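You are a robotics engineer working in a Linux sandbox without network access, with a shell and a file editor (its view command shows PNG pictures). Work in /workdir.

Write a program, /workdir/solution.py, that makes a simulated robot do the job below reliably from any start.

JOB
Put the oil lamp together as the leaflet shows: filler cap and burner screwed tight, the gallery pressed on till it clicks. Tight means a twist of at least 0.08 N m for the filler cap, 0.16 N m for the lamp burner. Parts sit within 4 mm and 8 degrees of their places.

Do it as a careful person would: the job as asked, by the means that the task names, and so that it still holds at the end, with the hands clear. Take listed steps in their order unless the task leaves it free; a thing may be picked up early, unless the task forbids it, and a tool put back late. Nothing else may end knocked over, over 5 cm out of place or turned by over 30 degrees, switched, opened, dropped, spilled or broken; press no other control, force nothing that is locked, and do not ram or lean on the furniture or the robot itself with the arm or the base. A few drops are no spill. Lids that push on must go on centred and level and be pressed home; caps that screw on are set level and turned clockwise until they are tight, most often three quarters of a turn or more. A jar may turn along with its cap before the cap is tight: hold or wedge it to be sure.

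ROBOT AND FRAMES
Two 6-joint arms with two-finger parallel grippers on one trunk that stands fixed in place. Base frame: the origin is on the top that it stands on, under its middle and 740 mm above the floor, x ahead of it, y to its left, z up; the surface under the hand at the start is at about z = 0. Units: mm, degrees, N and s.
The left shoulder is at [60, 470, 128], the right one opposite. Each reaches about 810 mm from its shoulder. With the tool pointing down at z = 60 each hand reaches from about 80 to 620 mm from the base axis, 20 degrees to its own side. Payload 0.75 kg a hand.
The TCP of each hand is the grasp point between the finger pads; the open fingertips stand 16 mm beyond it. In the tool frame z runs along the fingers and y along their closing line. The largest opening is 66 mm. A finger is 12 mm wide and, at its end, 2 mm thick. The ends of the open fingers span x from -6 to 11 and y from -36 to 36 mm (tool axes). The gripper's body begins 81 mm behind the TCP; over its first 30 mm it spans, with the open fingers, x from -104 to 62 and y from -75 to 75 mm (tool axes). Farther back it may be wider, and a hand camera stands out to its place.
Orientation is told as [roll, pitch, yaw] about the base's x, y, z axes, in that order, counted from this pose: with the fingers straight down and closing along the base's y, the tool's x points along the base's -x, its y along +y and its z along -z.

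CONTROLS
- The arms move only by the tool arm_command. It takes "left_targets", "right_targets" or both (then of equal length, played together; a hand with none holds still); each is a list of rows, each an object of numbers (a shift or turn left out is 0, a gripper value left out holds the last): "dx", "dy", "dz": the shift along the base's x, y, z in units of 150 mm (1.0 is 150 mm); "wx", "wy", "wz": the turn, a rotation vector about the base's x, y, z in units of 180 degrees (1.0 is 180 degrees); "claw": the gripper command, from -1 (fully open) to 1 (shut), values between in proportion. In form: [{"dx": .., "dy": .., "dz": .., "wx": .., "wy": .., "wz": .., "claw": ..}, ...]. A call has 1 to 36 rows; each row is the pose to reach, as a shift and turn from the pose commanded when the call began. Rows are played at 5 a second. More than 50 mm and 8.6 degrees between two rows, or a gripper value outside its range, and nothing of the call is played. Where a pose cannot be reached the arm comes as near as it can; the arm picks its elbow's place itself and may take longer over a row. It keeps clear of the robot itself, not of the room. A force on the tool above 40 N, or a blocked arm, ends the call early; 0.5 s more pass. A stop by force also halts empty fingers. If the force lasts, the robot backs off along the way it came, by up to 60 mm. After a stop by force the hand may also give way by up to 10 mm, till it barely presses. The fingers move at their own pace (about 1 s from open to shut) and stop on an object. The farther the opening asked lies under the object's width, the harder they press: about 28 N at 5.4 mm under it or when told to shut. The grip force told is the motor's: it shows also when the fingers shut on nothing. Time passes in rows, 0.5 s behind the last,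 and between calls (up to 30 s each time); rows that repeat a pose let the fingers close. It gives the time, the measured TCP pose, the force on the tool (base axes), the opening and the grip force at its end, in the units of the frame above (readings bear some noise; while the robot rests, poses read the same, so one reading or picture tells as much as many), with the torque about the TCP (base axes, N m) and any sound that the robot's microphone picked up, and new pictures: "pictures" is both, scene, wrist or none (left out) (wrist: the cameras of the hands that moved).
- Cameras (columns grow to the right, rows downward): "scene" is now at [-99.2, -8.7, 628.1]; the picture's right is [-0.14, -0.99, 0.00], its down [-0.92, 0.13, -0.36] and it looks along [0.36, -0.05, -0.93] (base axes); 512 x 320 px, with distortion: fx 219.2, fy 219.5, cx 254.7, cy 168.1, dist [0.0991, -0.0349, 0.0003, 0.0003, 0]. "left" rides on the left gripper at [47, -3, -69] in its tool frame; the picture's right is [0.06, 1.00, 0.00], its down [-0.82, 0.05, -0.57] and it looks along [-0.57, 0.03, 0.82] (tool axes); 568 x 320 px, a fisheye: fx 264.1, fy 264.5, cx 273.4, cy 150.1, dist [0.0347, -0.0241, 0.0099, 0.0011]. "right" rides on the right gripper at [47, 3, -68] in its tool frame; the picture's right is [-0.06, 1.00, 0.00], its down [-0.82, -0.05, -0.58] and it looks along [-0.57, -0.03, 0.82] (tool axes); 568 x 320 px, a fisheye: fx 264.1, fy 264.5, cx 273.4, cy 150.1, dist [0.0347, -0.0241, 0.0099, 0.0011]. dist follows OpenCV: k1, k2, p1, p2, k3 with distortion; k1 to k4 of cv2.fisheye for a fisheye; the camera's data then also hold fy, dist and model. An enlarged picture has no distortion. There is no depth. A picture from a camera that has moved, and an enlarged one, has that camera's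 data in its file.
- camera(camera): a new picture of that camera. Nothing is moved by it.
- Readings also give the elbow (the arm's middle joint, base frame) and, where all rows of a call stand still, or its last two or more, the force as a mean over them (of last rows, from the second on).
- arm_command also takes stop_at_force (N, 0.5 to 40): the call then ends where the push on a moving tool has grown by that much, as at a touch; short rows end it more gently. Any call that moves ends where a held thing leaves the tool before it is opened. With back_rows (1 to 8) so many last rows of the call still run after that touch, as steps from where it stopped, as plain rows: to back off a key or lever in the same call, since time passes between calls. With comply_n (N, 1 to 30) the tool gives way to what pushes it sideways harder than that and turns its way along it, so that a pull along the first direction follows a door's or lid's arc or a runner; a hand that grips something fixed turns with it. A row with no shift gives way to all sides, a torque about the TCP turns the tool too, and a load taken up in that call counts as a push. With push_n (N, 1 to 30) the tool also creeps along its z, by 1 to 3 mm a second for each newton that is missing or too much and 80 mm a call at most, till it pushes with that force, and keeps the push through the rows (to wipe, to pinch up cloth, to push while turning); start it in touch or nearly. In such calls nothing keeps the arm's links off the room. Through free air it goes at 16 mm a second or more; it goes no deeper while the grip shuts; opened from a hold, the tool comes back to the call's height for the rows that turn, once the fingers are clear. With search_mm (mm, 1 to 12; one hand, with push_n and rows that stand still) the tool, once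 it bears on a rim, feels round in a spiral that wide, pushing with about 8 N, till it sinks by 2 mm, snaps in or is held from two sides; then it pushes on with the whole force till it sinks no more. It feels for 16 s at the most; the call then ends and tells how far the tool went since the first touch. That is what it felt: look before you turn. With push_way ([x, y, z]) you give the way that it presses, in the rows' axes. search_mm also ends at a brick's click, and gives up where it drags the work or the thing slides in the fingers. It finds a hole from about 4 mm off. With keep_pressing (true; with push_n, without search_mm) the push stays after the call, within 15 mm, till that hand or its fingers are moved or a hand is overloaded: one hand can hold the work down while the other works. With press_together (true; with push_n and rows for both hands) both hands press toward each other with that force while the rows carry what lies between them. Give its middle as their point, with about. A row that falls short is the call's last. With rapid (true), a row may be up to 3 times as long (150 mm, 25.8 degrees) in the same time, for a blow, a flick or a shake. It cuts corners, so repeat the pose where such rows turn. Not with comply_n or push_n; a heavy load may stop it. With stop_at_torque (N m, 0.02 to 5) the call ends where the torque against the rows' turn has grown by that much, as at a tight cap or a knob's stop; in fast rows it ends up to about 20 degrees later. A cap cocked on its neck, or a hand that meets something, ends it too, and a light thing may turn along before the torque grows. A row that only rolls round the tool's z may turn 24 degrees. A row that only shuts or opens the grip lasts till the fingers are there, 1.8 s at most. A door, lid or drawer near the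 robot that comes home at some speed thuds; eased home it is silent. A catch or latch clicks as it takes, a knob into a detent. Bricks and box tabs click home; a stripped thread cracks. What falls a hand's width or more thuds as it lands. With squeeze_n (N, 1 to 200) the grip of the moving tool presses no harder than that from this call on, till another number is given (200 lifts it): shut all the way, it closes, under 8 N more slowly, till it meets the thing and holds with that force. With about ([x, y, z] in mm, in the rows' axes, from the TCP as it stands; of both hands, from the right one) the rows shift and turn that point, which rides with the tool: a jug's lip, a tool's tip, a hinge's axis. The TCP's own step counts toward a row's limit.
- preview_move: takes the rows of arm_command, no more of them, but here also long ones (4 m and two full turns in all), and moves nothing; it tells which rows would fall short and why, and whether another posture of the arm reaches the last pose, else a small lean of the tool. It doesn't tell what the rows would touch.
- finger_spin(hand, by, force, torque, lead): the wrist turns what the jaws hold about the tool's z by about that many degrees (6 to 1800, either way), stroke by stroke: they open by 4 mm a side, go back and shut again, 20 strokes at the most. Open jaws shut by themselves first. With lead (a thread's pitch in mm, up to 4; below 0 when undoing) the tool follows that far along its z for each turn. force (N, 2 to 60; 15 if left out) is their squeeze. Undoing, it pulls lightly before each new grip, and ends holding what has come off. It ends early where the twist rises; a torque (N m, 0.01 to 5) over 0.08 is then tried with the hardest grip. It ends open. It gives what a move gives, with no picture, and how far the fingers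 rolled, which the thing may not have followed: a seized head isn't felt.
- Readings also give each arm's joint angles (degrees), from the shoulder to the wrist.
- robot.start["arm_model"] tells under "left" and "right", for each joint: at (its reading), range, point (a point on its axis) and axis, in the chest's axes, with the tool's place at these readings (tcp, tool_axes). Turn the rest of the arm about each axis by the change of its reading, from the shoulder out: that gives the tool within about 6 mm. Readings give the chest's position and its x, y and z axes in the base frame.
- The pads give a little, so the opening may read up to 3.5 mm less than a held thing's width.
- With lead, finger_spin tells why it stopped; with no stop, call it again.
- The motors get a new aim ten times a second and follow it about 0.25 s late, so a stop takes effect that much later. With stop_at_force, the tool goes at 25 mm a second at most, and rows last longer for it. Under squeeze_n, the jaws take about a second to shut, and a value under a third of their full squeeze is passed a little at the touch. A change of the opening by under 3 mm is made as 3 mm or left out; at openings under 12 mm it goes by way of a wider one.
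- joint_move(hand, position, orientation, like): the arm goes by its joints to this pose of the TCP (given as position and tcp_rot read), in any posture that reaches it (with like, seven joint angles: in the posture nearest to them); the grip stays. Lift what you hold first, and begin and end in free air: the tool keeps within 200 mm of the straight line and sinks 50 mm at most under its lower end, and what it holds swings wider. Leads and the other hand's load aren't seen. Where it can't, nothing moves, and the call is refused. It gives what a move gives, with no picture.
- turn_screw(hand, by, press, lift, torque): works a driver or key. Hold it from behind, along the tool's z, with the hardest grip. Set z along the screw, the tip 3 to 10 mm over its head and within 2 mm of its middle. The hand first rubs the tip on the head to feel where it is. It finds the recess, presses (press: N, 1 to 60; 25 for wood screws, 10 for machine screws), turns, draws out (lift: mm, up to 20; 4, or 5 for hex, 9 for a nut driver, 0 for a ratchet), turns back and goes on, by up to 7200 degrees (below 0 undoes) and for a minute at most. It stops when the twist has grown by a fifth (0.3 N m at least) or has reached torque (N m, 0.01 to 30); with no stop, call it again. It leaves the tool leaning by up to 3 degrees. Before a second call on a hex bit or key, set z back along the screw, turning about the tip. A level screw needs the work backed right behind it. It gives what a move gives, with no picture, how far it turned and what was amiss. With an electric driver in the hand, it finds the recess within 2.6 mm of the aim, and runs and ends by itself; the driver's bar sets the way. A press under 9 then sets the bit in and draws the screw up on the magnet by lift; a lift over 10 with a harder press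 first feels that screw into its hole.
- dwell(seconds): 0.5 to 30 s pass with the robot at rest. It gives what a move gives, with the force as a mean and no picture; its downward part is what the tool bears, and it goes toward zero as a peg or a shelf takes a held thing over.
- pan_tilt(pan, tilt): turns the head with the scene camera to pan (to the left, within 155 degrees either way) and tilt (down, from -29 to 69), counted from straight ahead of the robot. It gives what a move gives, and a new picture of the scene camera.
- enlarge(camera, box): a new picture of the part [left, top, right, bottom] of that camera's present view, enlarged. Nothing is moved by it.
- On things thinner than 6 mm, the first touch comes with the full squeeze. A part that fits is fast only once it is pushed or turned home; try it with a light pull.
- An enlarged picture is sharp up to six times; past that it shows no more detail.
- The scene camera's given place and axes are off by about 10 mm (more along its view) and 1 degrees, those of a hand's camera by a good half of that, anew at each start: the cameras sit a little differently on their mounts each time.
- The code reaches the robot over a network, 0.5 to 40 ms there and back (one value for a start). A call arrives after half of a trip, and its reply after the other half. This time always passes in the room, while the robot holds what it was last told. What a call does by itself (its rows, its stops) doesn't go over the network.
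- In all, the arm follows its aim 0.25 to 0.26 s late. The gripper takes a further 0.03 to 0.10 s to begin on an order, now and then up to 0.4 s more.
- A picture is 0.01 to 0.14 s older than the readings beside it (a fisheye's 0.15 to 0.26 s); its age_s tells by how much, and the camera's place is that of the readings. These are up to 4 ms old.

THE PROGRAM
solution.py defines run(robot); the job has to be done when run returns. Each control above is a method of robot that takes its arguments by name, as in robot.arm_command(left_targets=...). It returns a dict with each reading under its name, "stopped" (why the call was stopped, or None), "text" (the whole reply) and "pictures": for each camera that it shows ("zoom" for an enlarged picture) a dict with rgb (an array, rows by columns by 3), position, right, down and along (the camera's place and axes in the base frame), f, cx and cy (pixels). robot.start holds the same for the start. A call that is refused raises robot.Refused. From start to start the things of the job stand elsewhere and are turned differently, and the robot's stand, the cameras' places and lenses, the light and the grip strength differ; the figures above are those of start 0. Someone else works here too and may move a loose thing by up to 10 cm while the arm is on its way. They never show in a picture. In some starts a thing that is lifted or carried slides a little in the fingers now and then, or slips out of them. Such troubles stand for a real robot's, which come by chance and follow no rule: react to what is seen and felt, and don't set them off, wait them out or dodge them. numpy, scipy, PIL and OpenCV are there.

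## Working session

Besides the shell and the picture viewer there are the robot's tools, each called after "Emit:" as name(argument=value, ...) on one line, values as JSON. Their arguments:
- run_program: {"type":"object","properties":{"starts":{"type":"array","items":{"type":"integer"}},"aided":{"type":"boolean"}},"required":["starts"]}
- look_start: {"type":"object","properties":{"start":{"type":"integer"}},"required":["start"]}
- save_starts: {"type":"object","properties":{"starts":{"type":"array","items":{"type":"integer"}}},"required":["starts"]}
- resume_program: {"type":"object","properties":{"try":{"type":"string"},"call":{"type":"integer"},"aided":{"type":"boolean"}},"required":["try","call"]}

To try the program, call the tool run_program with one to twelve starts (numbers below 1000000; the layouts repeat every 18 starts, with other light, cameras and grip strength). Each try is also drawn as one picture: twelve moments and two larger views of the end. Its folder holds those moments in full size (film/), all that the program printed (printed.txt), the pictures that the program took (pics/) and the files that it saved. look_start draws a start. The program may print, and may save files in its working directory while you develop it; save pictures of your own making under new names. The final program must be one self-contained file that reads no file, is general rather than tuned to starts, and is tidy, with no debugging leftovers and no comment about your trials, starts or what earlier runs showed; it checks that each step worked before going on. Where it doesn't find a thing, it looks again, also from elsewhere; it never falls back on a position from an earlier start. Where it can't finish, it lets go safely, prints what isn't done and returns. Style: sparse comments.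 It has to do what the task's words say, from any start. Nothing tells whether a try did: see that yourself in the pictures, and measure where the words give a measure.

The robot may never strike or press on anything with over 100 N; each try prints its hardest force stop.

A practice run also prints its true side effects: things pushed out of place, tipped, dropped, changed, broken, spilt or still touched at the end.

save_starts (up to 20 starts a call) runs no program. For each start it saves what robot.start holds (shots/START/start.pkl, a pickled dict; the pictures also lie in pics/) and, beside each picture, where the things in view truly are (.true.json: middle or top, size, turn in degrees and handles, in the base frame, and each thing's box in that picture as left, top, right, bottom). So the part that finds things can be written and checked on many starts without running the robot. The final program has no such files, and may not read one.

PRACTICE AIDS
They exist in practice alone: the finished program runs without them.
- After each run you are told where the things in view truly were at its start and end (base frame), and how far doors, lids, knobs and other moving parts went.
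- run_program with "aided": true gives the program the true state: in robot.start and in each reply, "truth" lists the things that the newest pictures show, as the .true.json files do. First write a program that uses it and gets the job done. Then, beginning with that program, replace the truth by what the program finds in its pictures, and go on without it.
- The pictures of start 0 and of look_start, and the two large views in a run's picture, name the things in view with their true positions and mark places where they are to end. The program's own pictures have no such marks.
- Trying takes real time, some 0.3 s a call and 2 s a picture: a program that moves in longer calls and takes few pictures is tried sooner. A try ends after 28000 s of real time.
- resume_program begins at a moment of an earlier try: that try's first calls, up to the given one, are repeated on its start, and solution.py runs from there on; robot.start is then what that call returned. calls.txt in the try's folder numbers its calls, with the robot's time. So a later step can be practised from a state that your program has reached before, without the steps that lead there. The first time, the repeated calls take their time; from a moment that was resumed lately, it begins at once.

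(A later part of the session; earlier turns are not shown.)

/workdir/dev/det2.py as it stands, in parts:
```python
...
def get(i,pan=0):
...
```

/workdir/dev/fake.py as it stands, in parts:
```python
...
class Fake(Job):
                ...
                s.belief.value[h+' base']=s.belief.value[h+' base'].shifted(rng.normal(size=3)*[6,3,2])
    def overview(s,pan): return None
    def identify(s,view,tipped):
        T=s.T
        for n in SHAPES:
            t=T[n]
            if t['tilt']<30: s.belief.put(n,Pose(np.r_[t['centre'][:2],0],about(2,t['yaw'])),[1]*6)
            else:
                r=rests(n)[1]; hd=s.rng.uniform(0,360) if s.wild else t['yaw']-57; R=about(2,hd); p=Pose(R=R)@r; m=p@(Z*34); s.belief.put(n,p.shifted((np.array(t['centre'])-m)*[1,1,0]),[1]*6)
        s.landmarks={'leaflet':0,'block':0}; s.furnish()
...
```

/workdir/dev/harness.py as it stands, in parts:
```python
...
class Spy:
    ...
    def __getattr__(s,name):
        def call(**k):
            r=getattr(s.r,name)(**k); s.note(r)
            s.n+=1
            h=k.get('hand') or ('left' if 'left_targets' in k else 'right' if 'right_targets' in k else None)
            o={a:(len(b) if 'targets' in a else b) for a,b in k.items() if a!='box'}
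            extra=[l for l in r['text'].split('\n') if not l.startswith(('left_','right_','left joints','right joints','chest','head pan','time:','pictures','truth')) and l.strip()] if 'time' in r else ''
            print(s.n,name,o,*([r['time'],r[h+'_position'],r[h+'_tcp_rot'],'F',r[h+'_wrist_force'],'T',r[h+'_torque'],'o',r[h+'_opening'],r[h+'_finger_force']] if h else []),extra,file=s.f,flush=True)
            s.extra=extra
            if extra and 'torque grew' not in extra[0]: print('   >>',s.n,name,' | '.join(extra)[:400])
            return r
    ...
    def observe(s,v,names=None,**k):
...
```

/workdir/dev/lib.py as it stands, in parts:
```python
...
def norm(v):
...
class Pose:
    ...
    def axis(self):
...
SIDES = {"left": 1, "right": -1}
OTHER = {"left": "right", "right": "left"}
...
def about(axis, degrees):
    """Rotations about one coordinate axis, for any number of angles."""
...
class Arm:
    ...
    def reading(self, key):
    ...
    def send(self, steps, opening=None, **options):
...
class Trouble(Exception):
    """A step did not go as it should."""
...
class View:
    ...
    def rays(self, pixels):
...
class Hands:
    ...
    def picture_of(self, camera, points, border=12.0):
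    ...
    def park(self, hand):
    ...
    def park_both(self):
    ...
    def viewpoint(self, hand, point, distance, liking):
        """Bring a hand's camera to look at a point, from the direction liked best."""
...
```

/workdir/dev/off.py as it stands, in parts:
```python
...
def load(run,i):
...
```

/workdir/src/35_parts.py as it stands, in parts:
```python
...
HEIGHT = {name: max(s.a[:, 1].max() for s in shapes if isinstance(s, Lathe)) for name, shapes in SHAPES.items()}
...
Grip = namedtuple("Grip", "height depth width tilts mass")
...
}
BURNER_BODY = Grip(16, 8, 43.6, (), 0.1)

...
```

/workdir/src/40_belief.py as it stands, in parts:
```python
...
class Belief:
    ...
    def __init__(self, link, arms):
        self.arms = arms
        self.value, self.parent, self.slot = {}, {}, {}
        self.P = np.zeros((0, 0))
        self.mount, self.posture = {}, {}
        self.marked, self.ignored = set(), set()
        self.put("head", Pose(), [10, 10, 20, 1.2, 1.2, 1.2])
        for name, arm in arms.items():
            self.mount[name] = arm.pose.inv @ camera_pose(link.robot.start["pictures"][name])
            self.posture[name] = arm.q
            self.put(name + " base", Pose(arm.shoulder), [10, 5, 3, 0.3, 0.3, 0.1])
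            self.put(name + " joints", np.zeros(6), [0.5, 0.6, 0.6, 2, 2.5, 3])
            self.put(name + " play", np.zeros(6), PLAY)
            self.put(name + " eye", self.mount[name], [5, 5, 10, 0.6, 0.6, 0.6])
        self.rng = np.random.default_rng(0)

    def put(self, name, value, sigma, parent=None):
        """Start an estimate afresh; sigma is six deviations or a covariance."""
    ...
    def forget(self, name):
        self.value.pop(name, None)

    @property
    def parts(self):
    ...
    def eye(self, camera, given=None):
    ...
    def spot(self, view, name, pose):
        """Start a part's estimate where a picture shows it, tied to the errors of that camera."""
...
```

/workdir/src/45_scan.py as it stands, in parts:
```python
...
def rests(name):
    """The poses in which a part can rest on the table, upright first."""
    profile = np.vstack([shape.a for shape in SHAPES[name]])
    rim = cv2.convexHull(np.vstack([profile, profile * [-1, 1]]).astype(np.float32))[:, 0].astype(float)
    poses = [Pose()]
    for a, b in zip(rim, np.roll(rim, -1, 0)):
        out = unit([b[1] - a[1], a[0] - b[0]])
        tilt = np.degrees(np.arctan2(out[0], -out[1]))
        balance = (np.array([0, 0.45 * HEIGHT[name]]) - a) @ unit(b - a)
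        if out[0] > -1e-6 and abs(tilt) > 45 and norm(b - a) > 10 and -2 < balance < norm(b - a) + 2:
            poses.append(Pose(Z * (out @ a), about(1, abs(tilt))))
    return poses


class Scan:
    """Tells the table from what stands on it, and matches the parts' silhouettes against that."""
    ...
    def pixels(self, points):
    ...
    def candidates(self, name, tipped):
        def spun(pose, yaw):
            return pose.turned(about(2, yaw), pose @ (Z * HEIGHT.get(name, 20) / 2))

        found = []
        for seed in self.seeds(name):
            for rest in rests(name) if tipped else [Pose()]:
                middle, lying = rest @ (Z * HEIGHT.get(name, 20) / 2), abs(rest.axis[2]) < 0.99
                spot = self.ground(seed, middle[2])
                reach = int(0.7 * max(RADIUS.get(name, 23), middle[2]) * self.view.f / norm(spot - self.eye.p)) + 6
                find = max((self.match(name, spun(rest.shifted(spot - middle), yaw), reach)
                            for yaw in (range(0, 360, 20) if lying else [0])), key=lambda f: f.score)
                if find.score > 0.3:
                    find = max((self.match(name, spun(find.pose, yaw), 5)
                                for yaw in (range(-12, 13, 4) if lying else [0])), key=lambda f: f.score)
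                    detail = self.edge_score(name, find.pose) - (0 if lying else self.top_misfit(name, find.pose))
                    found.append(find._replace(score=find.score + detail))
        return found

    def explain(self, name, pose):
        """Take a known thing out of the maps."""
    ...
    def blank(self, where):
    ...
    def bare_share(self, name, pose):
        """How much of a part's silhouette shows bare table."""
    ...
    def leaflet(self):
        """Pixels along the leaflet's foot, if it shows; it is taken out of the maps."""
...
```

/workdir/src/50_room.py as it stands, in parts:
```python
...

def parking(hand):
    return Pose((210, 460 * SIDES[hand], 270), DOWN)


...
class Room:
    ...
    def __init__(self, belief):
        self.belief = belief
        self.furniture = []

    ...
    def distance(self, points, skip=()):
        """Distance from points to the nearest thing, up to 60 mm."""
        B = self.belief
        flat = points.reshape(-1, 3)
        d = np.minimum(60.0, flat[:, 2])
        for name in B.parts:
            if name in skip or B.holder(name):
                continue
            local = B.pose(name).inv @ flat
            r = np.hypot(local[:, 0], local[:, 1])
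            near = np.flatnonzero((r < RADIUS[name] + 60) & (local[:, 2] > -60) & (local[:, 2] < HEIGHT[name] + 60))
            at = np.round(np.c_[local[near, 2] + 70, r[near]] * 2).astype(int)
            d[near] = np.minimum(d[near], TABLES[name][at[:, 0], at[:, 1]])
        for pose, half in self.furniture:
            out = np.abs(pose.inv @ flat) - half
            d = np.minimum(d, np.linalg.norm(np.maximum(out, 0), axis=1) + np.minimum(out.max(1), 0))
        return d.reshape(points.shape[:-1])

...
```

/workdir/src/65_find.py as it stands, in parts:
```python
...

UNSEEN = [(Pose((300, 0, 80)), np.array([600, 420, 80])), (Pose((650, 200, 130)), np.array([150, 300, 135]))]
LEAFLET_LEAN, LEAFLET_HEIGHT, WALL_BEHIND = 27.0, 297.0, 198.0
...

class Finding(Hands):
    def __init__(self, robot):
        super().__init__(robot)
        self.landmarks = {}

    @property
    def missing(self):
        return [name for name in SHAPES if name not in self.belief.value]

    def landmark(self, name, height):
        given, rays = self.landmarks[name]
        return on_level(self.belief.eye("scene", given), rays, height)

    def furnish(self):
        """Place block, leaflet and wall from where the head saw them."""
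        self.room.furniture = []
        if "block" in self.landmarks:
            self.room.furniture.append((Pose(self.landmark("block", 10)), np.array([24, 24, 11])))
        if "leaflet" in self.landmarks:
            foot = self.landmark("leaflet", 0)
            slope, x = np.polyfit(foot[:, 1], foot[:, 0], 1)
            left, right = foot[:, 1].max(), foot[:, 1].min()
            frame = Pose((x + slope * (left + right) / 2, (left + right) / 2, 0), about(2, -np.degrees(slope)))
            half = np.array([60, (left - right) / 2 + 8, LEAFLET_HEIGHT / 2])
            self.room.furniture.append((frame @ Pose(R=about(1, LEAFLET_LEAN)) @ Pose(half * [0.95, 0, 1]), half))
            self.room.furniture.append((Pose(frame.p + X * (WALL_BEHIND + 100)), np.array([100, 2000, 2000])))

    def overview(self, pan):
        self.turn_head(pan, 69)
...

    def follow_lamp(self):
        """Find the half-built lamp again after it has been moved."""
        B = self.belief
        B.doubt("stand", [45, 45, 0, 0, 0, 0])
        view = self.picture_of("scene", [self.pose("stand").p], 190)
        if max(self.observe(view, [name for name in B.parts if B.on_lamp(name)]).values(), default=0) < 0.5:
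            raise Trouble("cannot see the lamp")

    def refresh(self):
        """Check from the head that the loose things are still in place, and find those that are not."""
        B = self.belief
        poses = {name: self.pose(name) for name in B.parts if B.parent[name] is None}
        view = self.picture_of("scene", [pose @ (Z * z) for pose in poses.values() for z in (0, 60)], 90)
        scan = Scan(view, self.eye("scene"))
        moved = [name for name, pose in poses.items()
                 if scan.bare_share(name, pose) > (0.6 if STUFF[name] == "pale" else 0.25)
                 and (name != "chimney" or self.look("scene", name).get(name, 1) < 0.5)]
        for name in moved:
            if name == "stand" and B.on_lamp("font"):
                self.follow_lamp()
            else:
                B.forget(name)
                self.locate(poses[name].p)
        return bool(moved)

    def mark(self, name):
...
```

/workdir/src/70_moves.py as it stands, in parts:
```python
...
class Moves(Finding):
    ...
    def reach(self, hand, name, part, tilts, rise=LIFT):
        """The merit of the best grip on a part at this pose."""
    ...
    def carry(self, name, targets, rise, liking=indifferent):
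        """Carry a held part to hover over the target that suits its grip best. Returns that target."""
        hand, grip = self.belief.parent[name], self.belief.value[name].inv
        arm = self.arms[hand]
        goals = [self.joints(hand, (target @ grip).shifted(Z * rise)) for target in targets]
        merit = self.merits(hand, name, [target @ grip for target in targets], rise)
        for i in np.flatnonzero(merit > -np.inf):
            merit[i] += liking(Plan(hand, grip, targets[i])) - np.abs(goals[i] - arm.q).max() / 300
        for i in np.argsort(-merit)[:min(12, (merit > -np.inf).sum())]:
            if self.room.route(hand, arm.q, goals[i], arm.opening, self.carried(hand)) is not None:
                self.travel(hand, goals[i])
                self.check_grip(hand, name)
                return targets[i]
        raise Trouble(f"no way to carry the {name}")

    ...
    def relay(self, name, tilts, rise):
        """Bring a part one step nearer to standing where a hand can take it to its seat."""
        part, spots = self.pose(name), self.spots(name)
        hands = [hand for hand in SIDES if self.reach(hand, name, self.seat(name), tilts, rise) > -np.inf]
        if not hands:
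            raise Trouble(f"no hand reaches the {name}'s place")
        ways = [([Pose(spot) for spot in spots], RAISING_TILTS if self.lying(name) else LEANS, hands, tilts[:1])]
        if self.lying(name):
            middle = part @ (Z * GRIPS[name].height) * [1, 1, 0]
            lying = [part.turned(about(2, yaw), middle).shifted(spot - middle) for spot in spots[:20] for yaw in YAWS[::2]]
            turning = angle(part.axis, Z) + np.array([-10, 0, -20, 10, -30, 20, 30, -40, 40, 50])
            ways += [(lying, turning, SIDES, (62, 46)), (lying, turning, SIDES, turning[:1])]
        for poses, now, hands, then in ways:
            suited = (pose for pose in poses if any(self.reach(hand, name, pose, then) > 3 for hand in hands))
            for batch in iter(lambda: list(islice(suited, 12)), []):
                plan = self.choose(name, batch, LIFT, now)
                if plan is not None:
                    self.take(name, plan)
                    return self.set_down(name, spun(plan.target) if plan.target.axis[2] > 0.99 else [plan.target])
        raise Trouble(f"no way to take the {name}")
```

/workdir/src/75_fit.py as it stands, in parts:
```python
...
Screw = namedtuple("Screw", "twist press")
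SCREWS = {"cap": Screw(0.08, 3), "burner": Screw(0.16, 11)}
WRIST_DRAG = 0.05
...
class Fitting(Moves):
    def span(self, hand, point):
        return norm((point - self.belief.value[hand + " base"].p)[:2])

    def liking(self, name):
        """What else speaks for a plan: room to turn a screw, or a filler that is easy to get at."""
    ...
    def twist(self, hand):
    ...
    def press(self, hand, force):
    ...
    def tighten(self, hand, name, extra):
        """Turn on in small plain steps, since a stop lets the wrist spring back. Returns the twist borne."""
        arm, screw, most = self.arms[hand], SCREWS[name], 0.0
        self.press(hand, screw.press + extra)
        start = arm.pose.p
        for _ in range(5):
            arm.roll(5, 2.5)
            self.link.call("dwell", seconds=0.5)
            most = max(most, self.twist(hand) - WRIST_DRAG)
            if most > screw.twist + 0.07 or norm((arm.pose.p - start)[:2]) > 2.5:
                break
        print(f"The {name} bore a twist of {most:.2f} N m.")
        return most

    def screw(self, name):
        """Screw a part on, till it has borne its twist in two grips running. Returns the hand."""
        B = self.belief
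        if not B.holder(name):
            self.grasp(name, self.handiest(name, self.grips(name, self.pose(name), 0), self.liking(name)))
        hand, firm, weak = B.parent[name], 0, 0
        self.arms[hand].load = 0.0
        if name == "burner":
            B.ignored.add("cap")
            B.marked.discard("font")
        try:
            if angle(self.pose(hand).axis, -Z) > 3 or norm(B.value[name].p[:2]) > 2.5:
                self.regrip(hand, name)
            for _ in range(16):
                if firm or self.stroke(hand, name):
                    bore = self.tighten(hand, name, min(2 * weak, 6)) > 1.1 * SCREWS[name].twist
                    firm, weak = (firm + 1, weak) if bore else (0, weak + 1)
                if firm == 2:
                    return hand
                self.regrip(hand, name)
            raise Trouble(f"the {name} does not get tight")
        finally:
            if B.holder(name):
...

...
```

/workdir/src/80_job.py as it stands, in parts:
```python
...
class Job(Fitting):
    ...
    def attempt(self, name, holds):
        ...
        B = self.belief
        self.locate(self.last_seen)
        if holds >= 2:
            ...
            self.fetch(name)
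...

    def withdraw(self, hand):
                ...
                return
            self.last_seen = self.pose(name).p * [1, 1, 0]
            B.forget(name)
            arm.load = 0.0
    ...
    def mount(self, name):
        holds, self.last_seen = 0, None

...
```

```bash
cd /workdir && python3 - <<'EOF'
def sub(path,a,b,n=1):
    s=open(path).read(); assert s.count(a)>=1,(path,a); open(path,'w').write(s.replace(a,b,n))
sub('src/35_parts.py','Grip(16, 8, 43.6','Grip(16, 11.5, 43.6')
f='src/50_room.py'
sub(f,'self.furniture = []','self.furniture = {}')
sub(f,'''        for pose, half in self.furniture:
            out = np.abs(pose.inv @ flat) - half
            d = np.minimum(d, np.linalg.norm(np.maximum(out, 0), axis=1) + np.minimum(out.max(1), 0))
''','''        for box in self.furniture.values():
            d = np.minimum(d, box_distance(box, flat))
''')
sub(f,'''        for pose, half in self.furniture:
            d = np.minimum(d, np.linalg.norm(np.maximum(np.abs(pose.inv @ spots) - half, 0)[:, :2], axis=1))
''','''        for box in self.furniture.values():
            d = np.minimum(d, box_distance(box, spots))
''')
sub(f,'''def parking(hand):''','''def box_distance(box, points):
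    pose, half = box
    out = np.abs(pose.inv @ points) - half
    return np.linalg.norm(np.maximum(out, 0), axis=-1) + np.minimum(out.max(-1), 0)


def parking(hand):''')
f='src/45_scan.py'
sub(f,'''        if out[0] > -1e-6 and abs(tilt) > 45 and norm(b - a) > 10 and -2 < balance < norm(b - a) + 2:
''','''        reversible = name == "wick" and abs(tilt) > 150
        if out[0] > -1e-6 and abs(tilt) > 45 and norm(b - a) > 10 and -2 < balance < norm(b - a) + 2 and not reversible:
''')
sub(f,'''                    found.append(find._replace(score=find.score + detail))
''','''                    found.append(find._replace(score=find.score + detail - 0.15 * (rest.axis[2] < 0.99 and name != "burner")))
''')
f='src/65_find.py'
s=open(f).read()
a=s.index('UNSEEN = '); b=s.index('class Finding')
s=s[:a]+'''UNSEEN = {"parts": (Pose((300, 0, 80)), np.array([600, 420, 80])),
          "behind": (Pose((650, 200, 130)), np.array([150, 300, 135]))}
LEAFLET_LEAN, LEAFLET_HEIGHT, WALL_BEHIND = 27.0, 297.0, 198.0

# Where a hand goes to search: first behind the mast and under the arms, where the head cannot see.
LOOKOUTS = [np.array([x, side * y, 0.0]) for x, y in ((-100, 110), (280, 420), (150, 170), (400, 170))
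            for side in (1, -1)]


'''+s[b:]
a=s.index('    def furnish'); b=s.index('    def overview')
s=s[:a]+'''    def furnish(self):
        """Place block, leaflet and wall from where the head saw them."""
        furniture = self.room.furniture = {}
        if "block" in self.landmarks:
            furniture["block"] = Pose(self.landmark("block", 10)), np.array([24, 24, 11])
        if "leaflet" in self.landmarks:
            foot = self.landmark("leaflet", 0)
            slope, x = np.polyfit(foot[:, 1], foot[:, 0], 1)
            left, right = foot[:, 1].max(), foot[:, 1].min()
            frame = Pose((x + slope * (left + right) / 2, (left + right) / 2, 0), about(2, -np.degrees(slope)))
            half = np.array([60, (left - right) / 2 + 8, LEAFLET_HEIGHT / 2 + 10])
            furniture["leaflet"] = frame @ Pose(R=about(1, LEAFLET_LEAN)) @ Pose(half * [1, 0, 1] - [3, 0, 15]), half
            furniture["wall"] = Pose(frame.p + X * (WALL_BEHIND + 500)), np.array([500, 2000, 2000])

'''+s[b:]
a=s.index('    def identify'); b=s.index('    def follow_lamp')
s=s[:a]+'''    def scan(self, view):
        """A picture's maps, with the leaflet, the wall and the known parts taken out."""
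        B = self.belief
        self.pose("left")
        scan = Scan(view, B.eye(view.camera, view.given))
        if view.camera == "scene":
            foot = scan.leaflet()
            if foot is not None:
                self.landmarks.setdefault("leaflet", (view.given, view.rays(foot)))
        self.furnish()
        ground = scan.ground(np.dstack(np.meshgrid(*(np.arange(4, n, 8) for n in view.size))))
        sight = ground + (scan.eye.p - ground) * np.linspace(0.005, 1, 30)[:, None, None, None] ** 1.5
        for name in self.room.furniture.keys() - {"block"}:
            blocked = (box_distance(self.room.furniture[name], sight) < 0).any(0)
            scan.blank(cv2.resize(blocked.astype(np.uint8), tuple(view.size)) > 0)
        for name in B.parts:
            if (scan.eye.inv @ B.pose(name).p)[2] > HEIGHT[name]:
                scan.explain(name, B.pose(name))
        return scan

    def identify(self, view, tipped):
        """Find the missing parts in a picture; the large ones first, as they set the camera right."""
        B, scan = self.belief, self.scan(view)
        large = [name for name in self.missing if name in ("stand", "shade")]
        for names in (large, [name for name in self.missing if name not in large] + ["block"]):
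            found = scan.find(names, tipped)
            block = found.pop("block", None)
            if block and block.score > 1.3 and view.camera == "scene":
                self.landmarks.setdefault("block", (view.given, view.rays(scan.pixels(block.pose @ (Z * 10)))))
            for name, find in found.items():
                B.spot(view, name, find.pose)
            shares = self.observe(view) if found else {}
            for name in found:
                if shares.get(name, 0) < 0.6:
                    B.forget(name)
            scan.eye = B.eye(view.camera, view.given)
        self.furnish()

    def hand_views(self, points, distance):
        """Pictures from steeply above these points, each by the nearer hand if it can."""
        for point in points:
            for hand in sorted(SIDES, key=lambda hand: self.span(hand, point)):
                self.park(OTHER[hand])
                if self.viewpoint(hand, point, distance, lambda s: np.where(s[:, 2] < -0.7, -2 * s[:, 2], -99)):
                    yield self.picture_of(hand, [point], 0.6 * distance)
                    break

    def look_round(self, near):
        """Pictures to search, from ever farther afield."""
        for point in near:
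            yield self.picture_of("scene", [point + Z * 30], 150)
        self.park_both()
        if near:
            yield self.overview(0)
        yield from self.hand_views(near + LOOKOUTS, 340)
        self.park_both()
        yield from map(self.overview, (0, 60, -60))

    def locate(self, near=(), fallen=False):
        """Find the missing parts. One that may have fallen is looked at again from close by, to tell how it lies."""
        B, names = self.belief, self.missing
        for view in self.look_round(list(near)) if names else ():
            self.identify(view, names if fallen else ["burner"])
            if not self.missing:
                break
        if self.missing:
            raise Trouble(f"cannot find the {' or the '.join(self.missing)}")
        for name in names if fallen else ():
            pose = self.pose(name)
            for view in self.hand_views([pose @ (Z * HEIGHT[name] / 2)], 180 + HEIGHT[name]):
                B.forget(name)
                self.identify(view, [name])
                if self.missing:
                    B.put(name, pose, [8, 8, 0.5, 1, 1, 5])

'''+s[b:]
s=s.replace('''                self.locate(poses[name].p)
        return bool(moved)
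''','''                self.locate([poses[name].p])
        if "block" in self.landmarks and scan.bare_share("block", Pose(self.landmark("block", 10) - 10 * Z)) > 0.5:
            del self.landmarks["block"]
            self.identify(self.overview(0), ())
        return bool(moved)
''')
s=s.replace('''    def landmark(self''','''    def span(self, hand, point):
        return norm((point - self.belief.value[hand + " base"].p)[:2])

    def landmark(self''')
open(f,'w').write(s)
f='src/75_fit.py'
sub(f,'''    def span(self, hand, point):
        return norm((point - self.belief.value[hand + " base"].p)[:2])

''','')
sub(f,'"burner": Screw(0.16, 11)','"burner": Screw(0.16, 12)')
sub(f,'''        arm = self.arms[hand]
        for _ in range(14):
            missing = force - arm.reading("wrist_force")[2]
            if missing < 0:
                return
            arm.send([np.r_[-Z * np.clip(missing / 3, 1, 4), 0, 0, 0]])
''','''        arm, step = self.arms[hand], 0.5
        for _ in range(10):
            arm.send([np.r_[-Z * step, 0, 0, 0]] * 5)
            missing = force - arm.reading("wrist_force")[2]
            if missing < 1:
                return
            step = np.clip(missing / 1.5, 1, 5)
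''')
sub(f,'''            most = max(most, self.twist(hand) - WRIST_DRAG)
            if most > screw.twist + 0.07 or norm((arm.pose.p - start)[:2]) > 2.5:
                break
''','''            most = max(most, self.twist(hand) - WRIST_DRAG)
            if most > screw.twist + 0.07 or norm((arm.pose.p - start)[:2]) > 2.5:
                break
            if arm.reading("wrist_force")[2] < screw.press + extra - 3:
                self.press(hand, screw.press + extra)
''')
sub(f,"> 1.1 * SCREWS[name].twist","> SCREWS[name].twist + (0.04 if weak < 3 else 0.01)")
f='src/80_job.py'
sub(f,'self.locate(self.last_seen)','self.locate([self.last_seen[name] for name in self.missing], fallen=True)')
sub(f,'''            self.last_seen = self.pose(name).p * [1, 1, 0]
''','')
sub(f,'holds, self.last_seen = 0, None','holds = 0')
sub(f,'self.locate([self.last_seen[name] for name in self.missing], fallen=True)','self.locate([B.last_seen[name] for name in self.missing], fallen=True)')
f='src/40_belief.py'
sub(f,'self.mount, self.posture = {}, {}','self.mount, self.posture, self.last_seen = {}, {}, {}')
sub(f,'''        self.value.pop(name, None)
''','''        self.last_seen[name] = self.pose(name).p * [1, 1, 0]
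        del self.value[name]
''')
f='src/70_moves.py'
sub(f,'''            ways += [(lying, turning, SIDES, (62, 46)), (lying, turning, SIDES, turning[:1])]
''','''            ways.append((lying, turning, SIDES, (62, 46)))
            if all(self.reach(hand, name, part, turning[:1]) <= 3 for hand in SIDES):
                ways.append((lying, turning, SIDES, turning[:1]))
''')
sub('dev/harness.py',"print(s.n,name,o,*(","if name=='dwell': extra=[f'{a[0]} F{r[a+\"_wrist_force\"][2]} T{r[a+\"_torque\"][2]}' for a in ('left','right')]\n            print(s.n,name,o,*(")
sub('dev/harness.py',"if extra and 'torque grew' not in extra[0]","if extra and name!='dwell' and 'torque grew' not in extra[0]")
EOF
python3 build.py; python3 dev/fake.py 3 9 13; cat > dev/det5.py <<'EOF'
# offline: first overview through Job.identify
from det2 import *
class R:
    class Refused(Exception): pass
    start=pickle.load(open('/workdir/shots/0/start.pkl','rb'))
for i in map(int,sys.argv[1:]):
    v,T,st=get(i); t=time.time(); J=Job(R); J.link.state.update(st); J.head=v.given
    J.identify(v,['burner']); B=J.belief; d=B.pose('stand').p-T['stand']['centre']
    print(i,f'{time.time()-t:.0f}s',J.missing,list(J.landmarks),[n for n in B.parts if norm((B.pose(n)@(Z*HEIGHT[n]/2)-d-T[n]['centre'])[:2])>25],flush=True)
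EOF
export OMP_NUM_THREADS=1 OPENBLAS_NUM_THREADS=1; python3 dev/det5.py $(seq 18 26) > /tmp/f1 & python3 dev/det5.py $(seq 27 35) > /tmp/f2; wait; cat /tmp/f1 /tmp/f2
```

```text
9 11s 1780 fon:L0 cap:L0x5e78 bur:R108 bur:R62 bur:L0x5e54 rin:L10 wic:R40 spr:L10 gal:L10+l0 chi:L50 sha:R60
13 13s 1765 fon:L0 cap:L0x5e86 bur:R158 bur:R62 bur:L0x5e66 rin:L0 wic:L10 spr:L10 gal:R20+l0 chi:R40 sha:L60
18 3s [] ['leaflet', 'block'] []
19 4s ['chimney'] ['leaflet', 'block'] []
20 3s [] ['leaflet', 'block'] []
21 3s [] ['leaflet', 'block'] []
22 4s [] ['leaflet', 'block'] []
23 4s [] ['leaflet', 'block'] []
24 4s [] ['leaflet', 'block'] []
25 4s [] ['leaflet', 'block'] []
26 3s [] ['leaflet', 'block'] []
27 3s [] ['leaflet', 'block'] []
28 4s [] ['leaflet', 'block'] []
29 3s [] ['leaflet', 'block'] []
30 3s [] ['leaflet', 'block'] []
31 3s [] ['leaflet', 'block'] []
32 3s [] ['leaflet', 'block'] []
33 4s [] ['leaflet', 'block'] []
34 4s [] ['leaflet', 'block'] []
35 3s [] ['leaflet', 'block'] []
```

```bash
cd /workdir && ls && wc -l src/*
```

```text
build.py
dev
pics
runs
shots
solution.py
src
start0
tab.py
    83 src/10_geom.py
   203 src/20_arm.py
   155 src/30_vision.py
    60 src/35_parts.py
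   273 src/40_belief.py
   202 src/45_scan.py
   175 src/50_room.py
   217 src/60_hands.py
   168 src/65_find.py
   266 src/70_moves.py
   189 src/75_fit.py
   165 src/80_job.py
  2156 total
```

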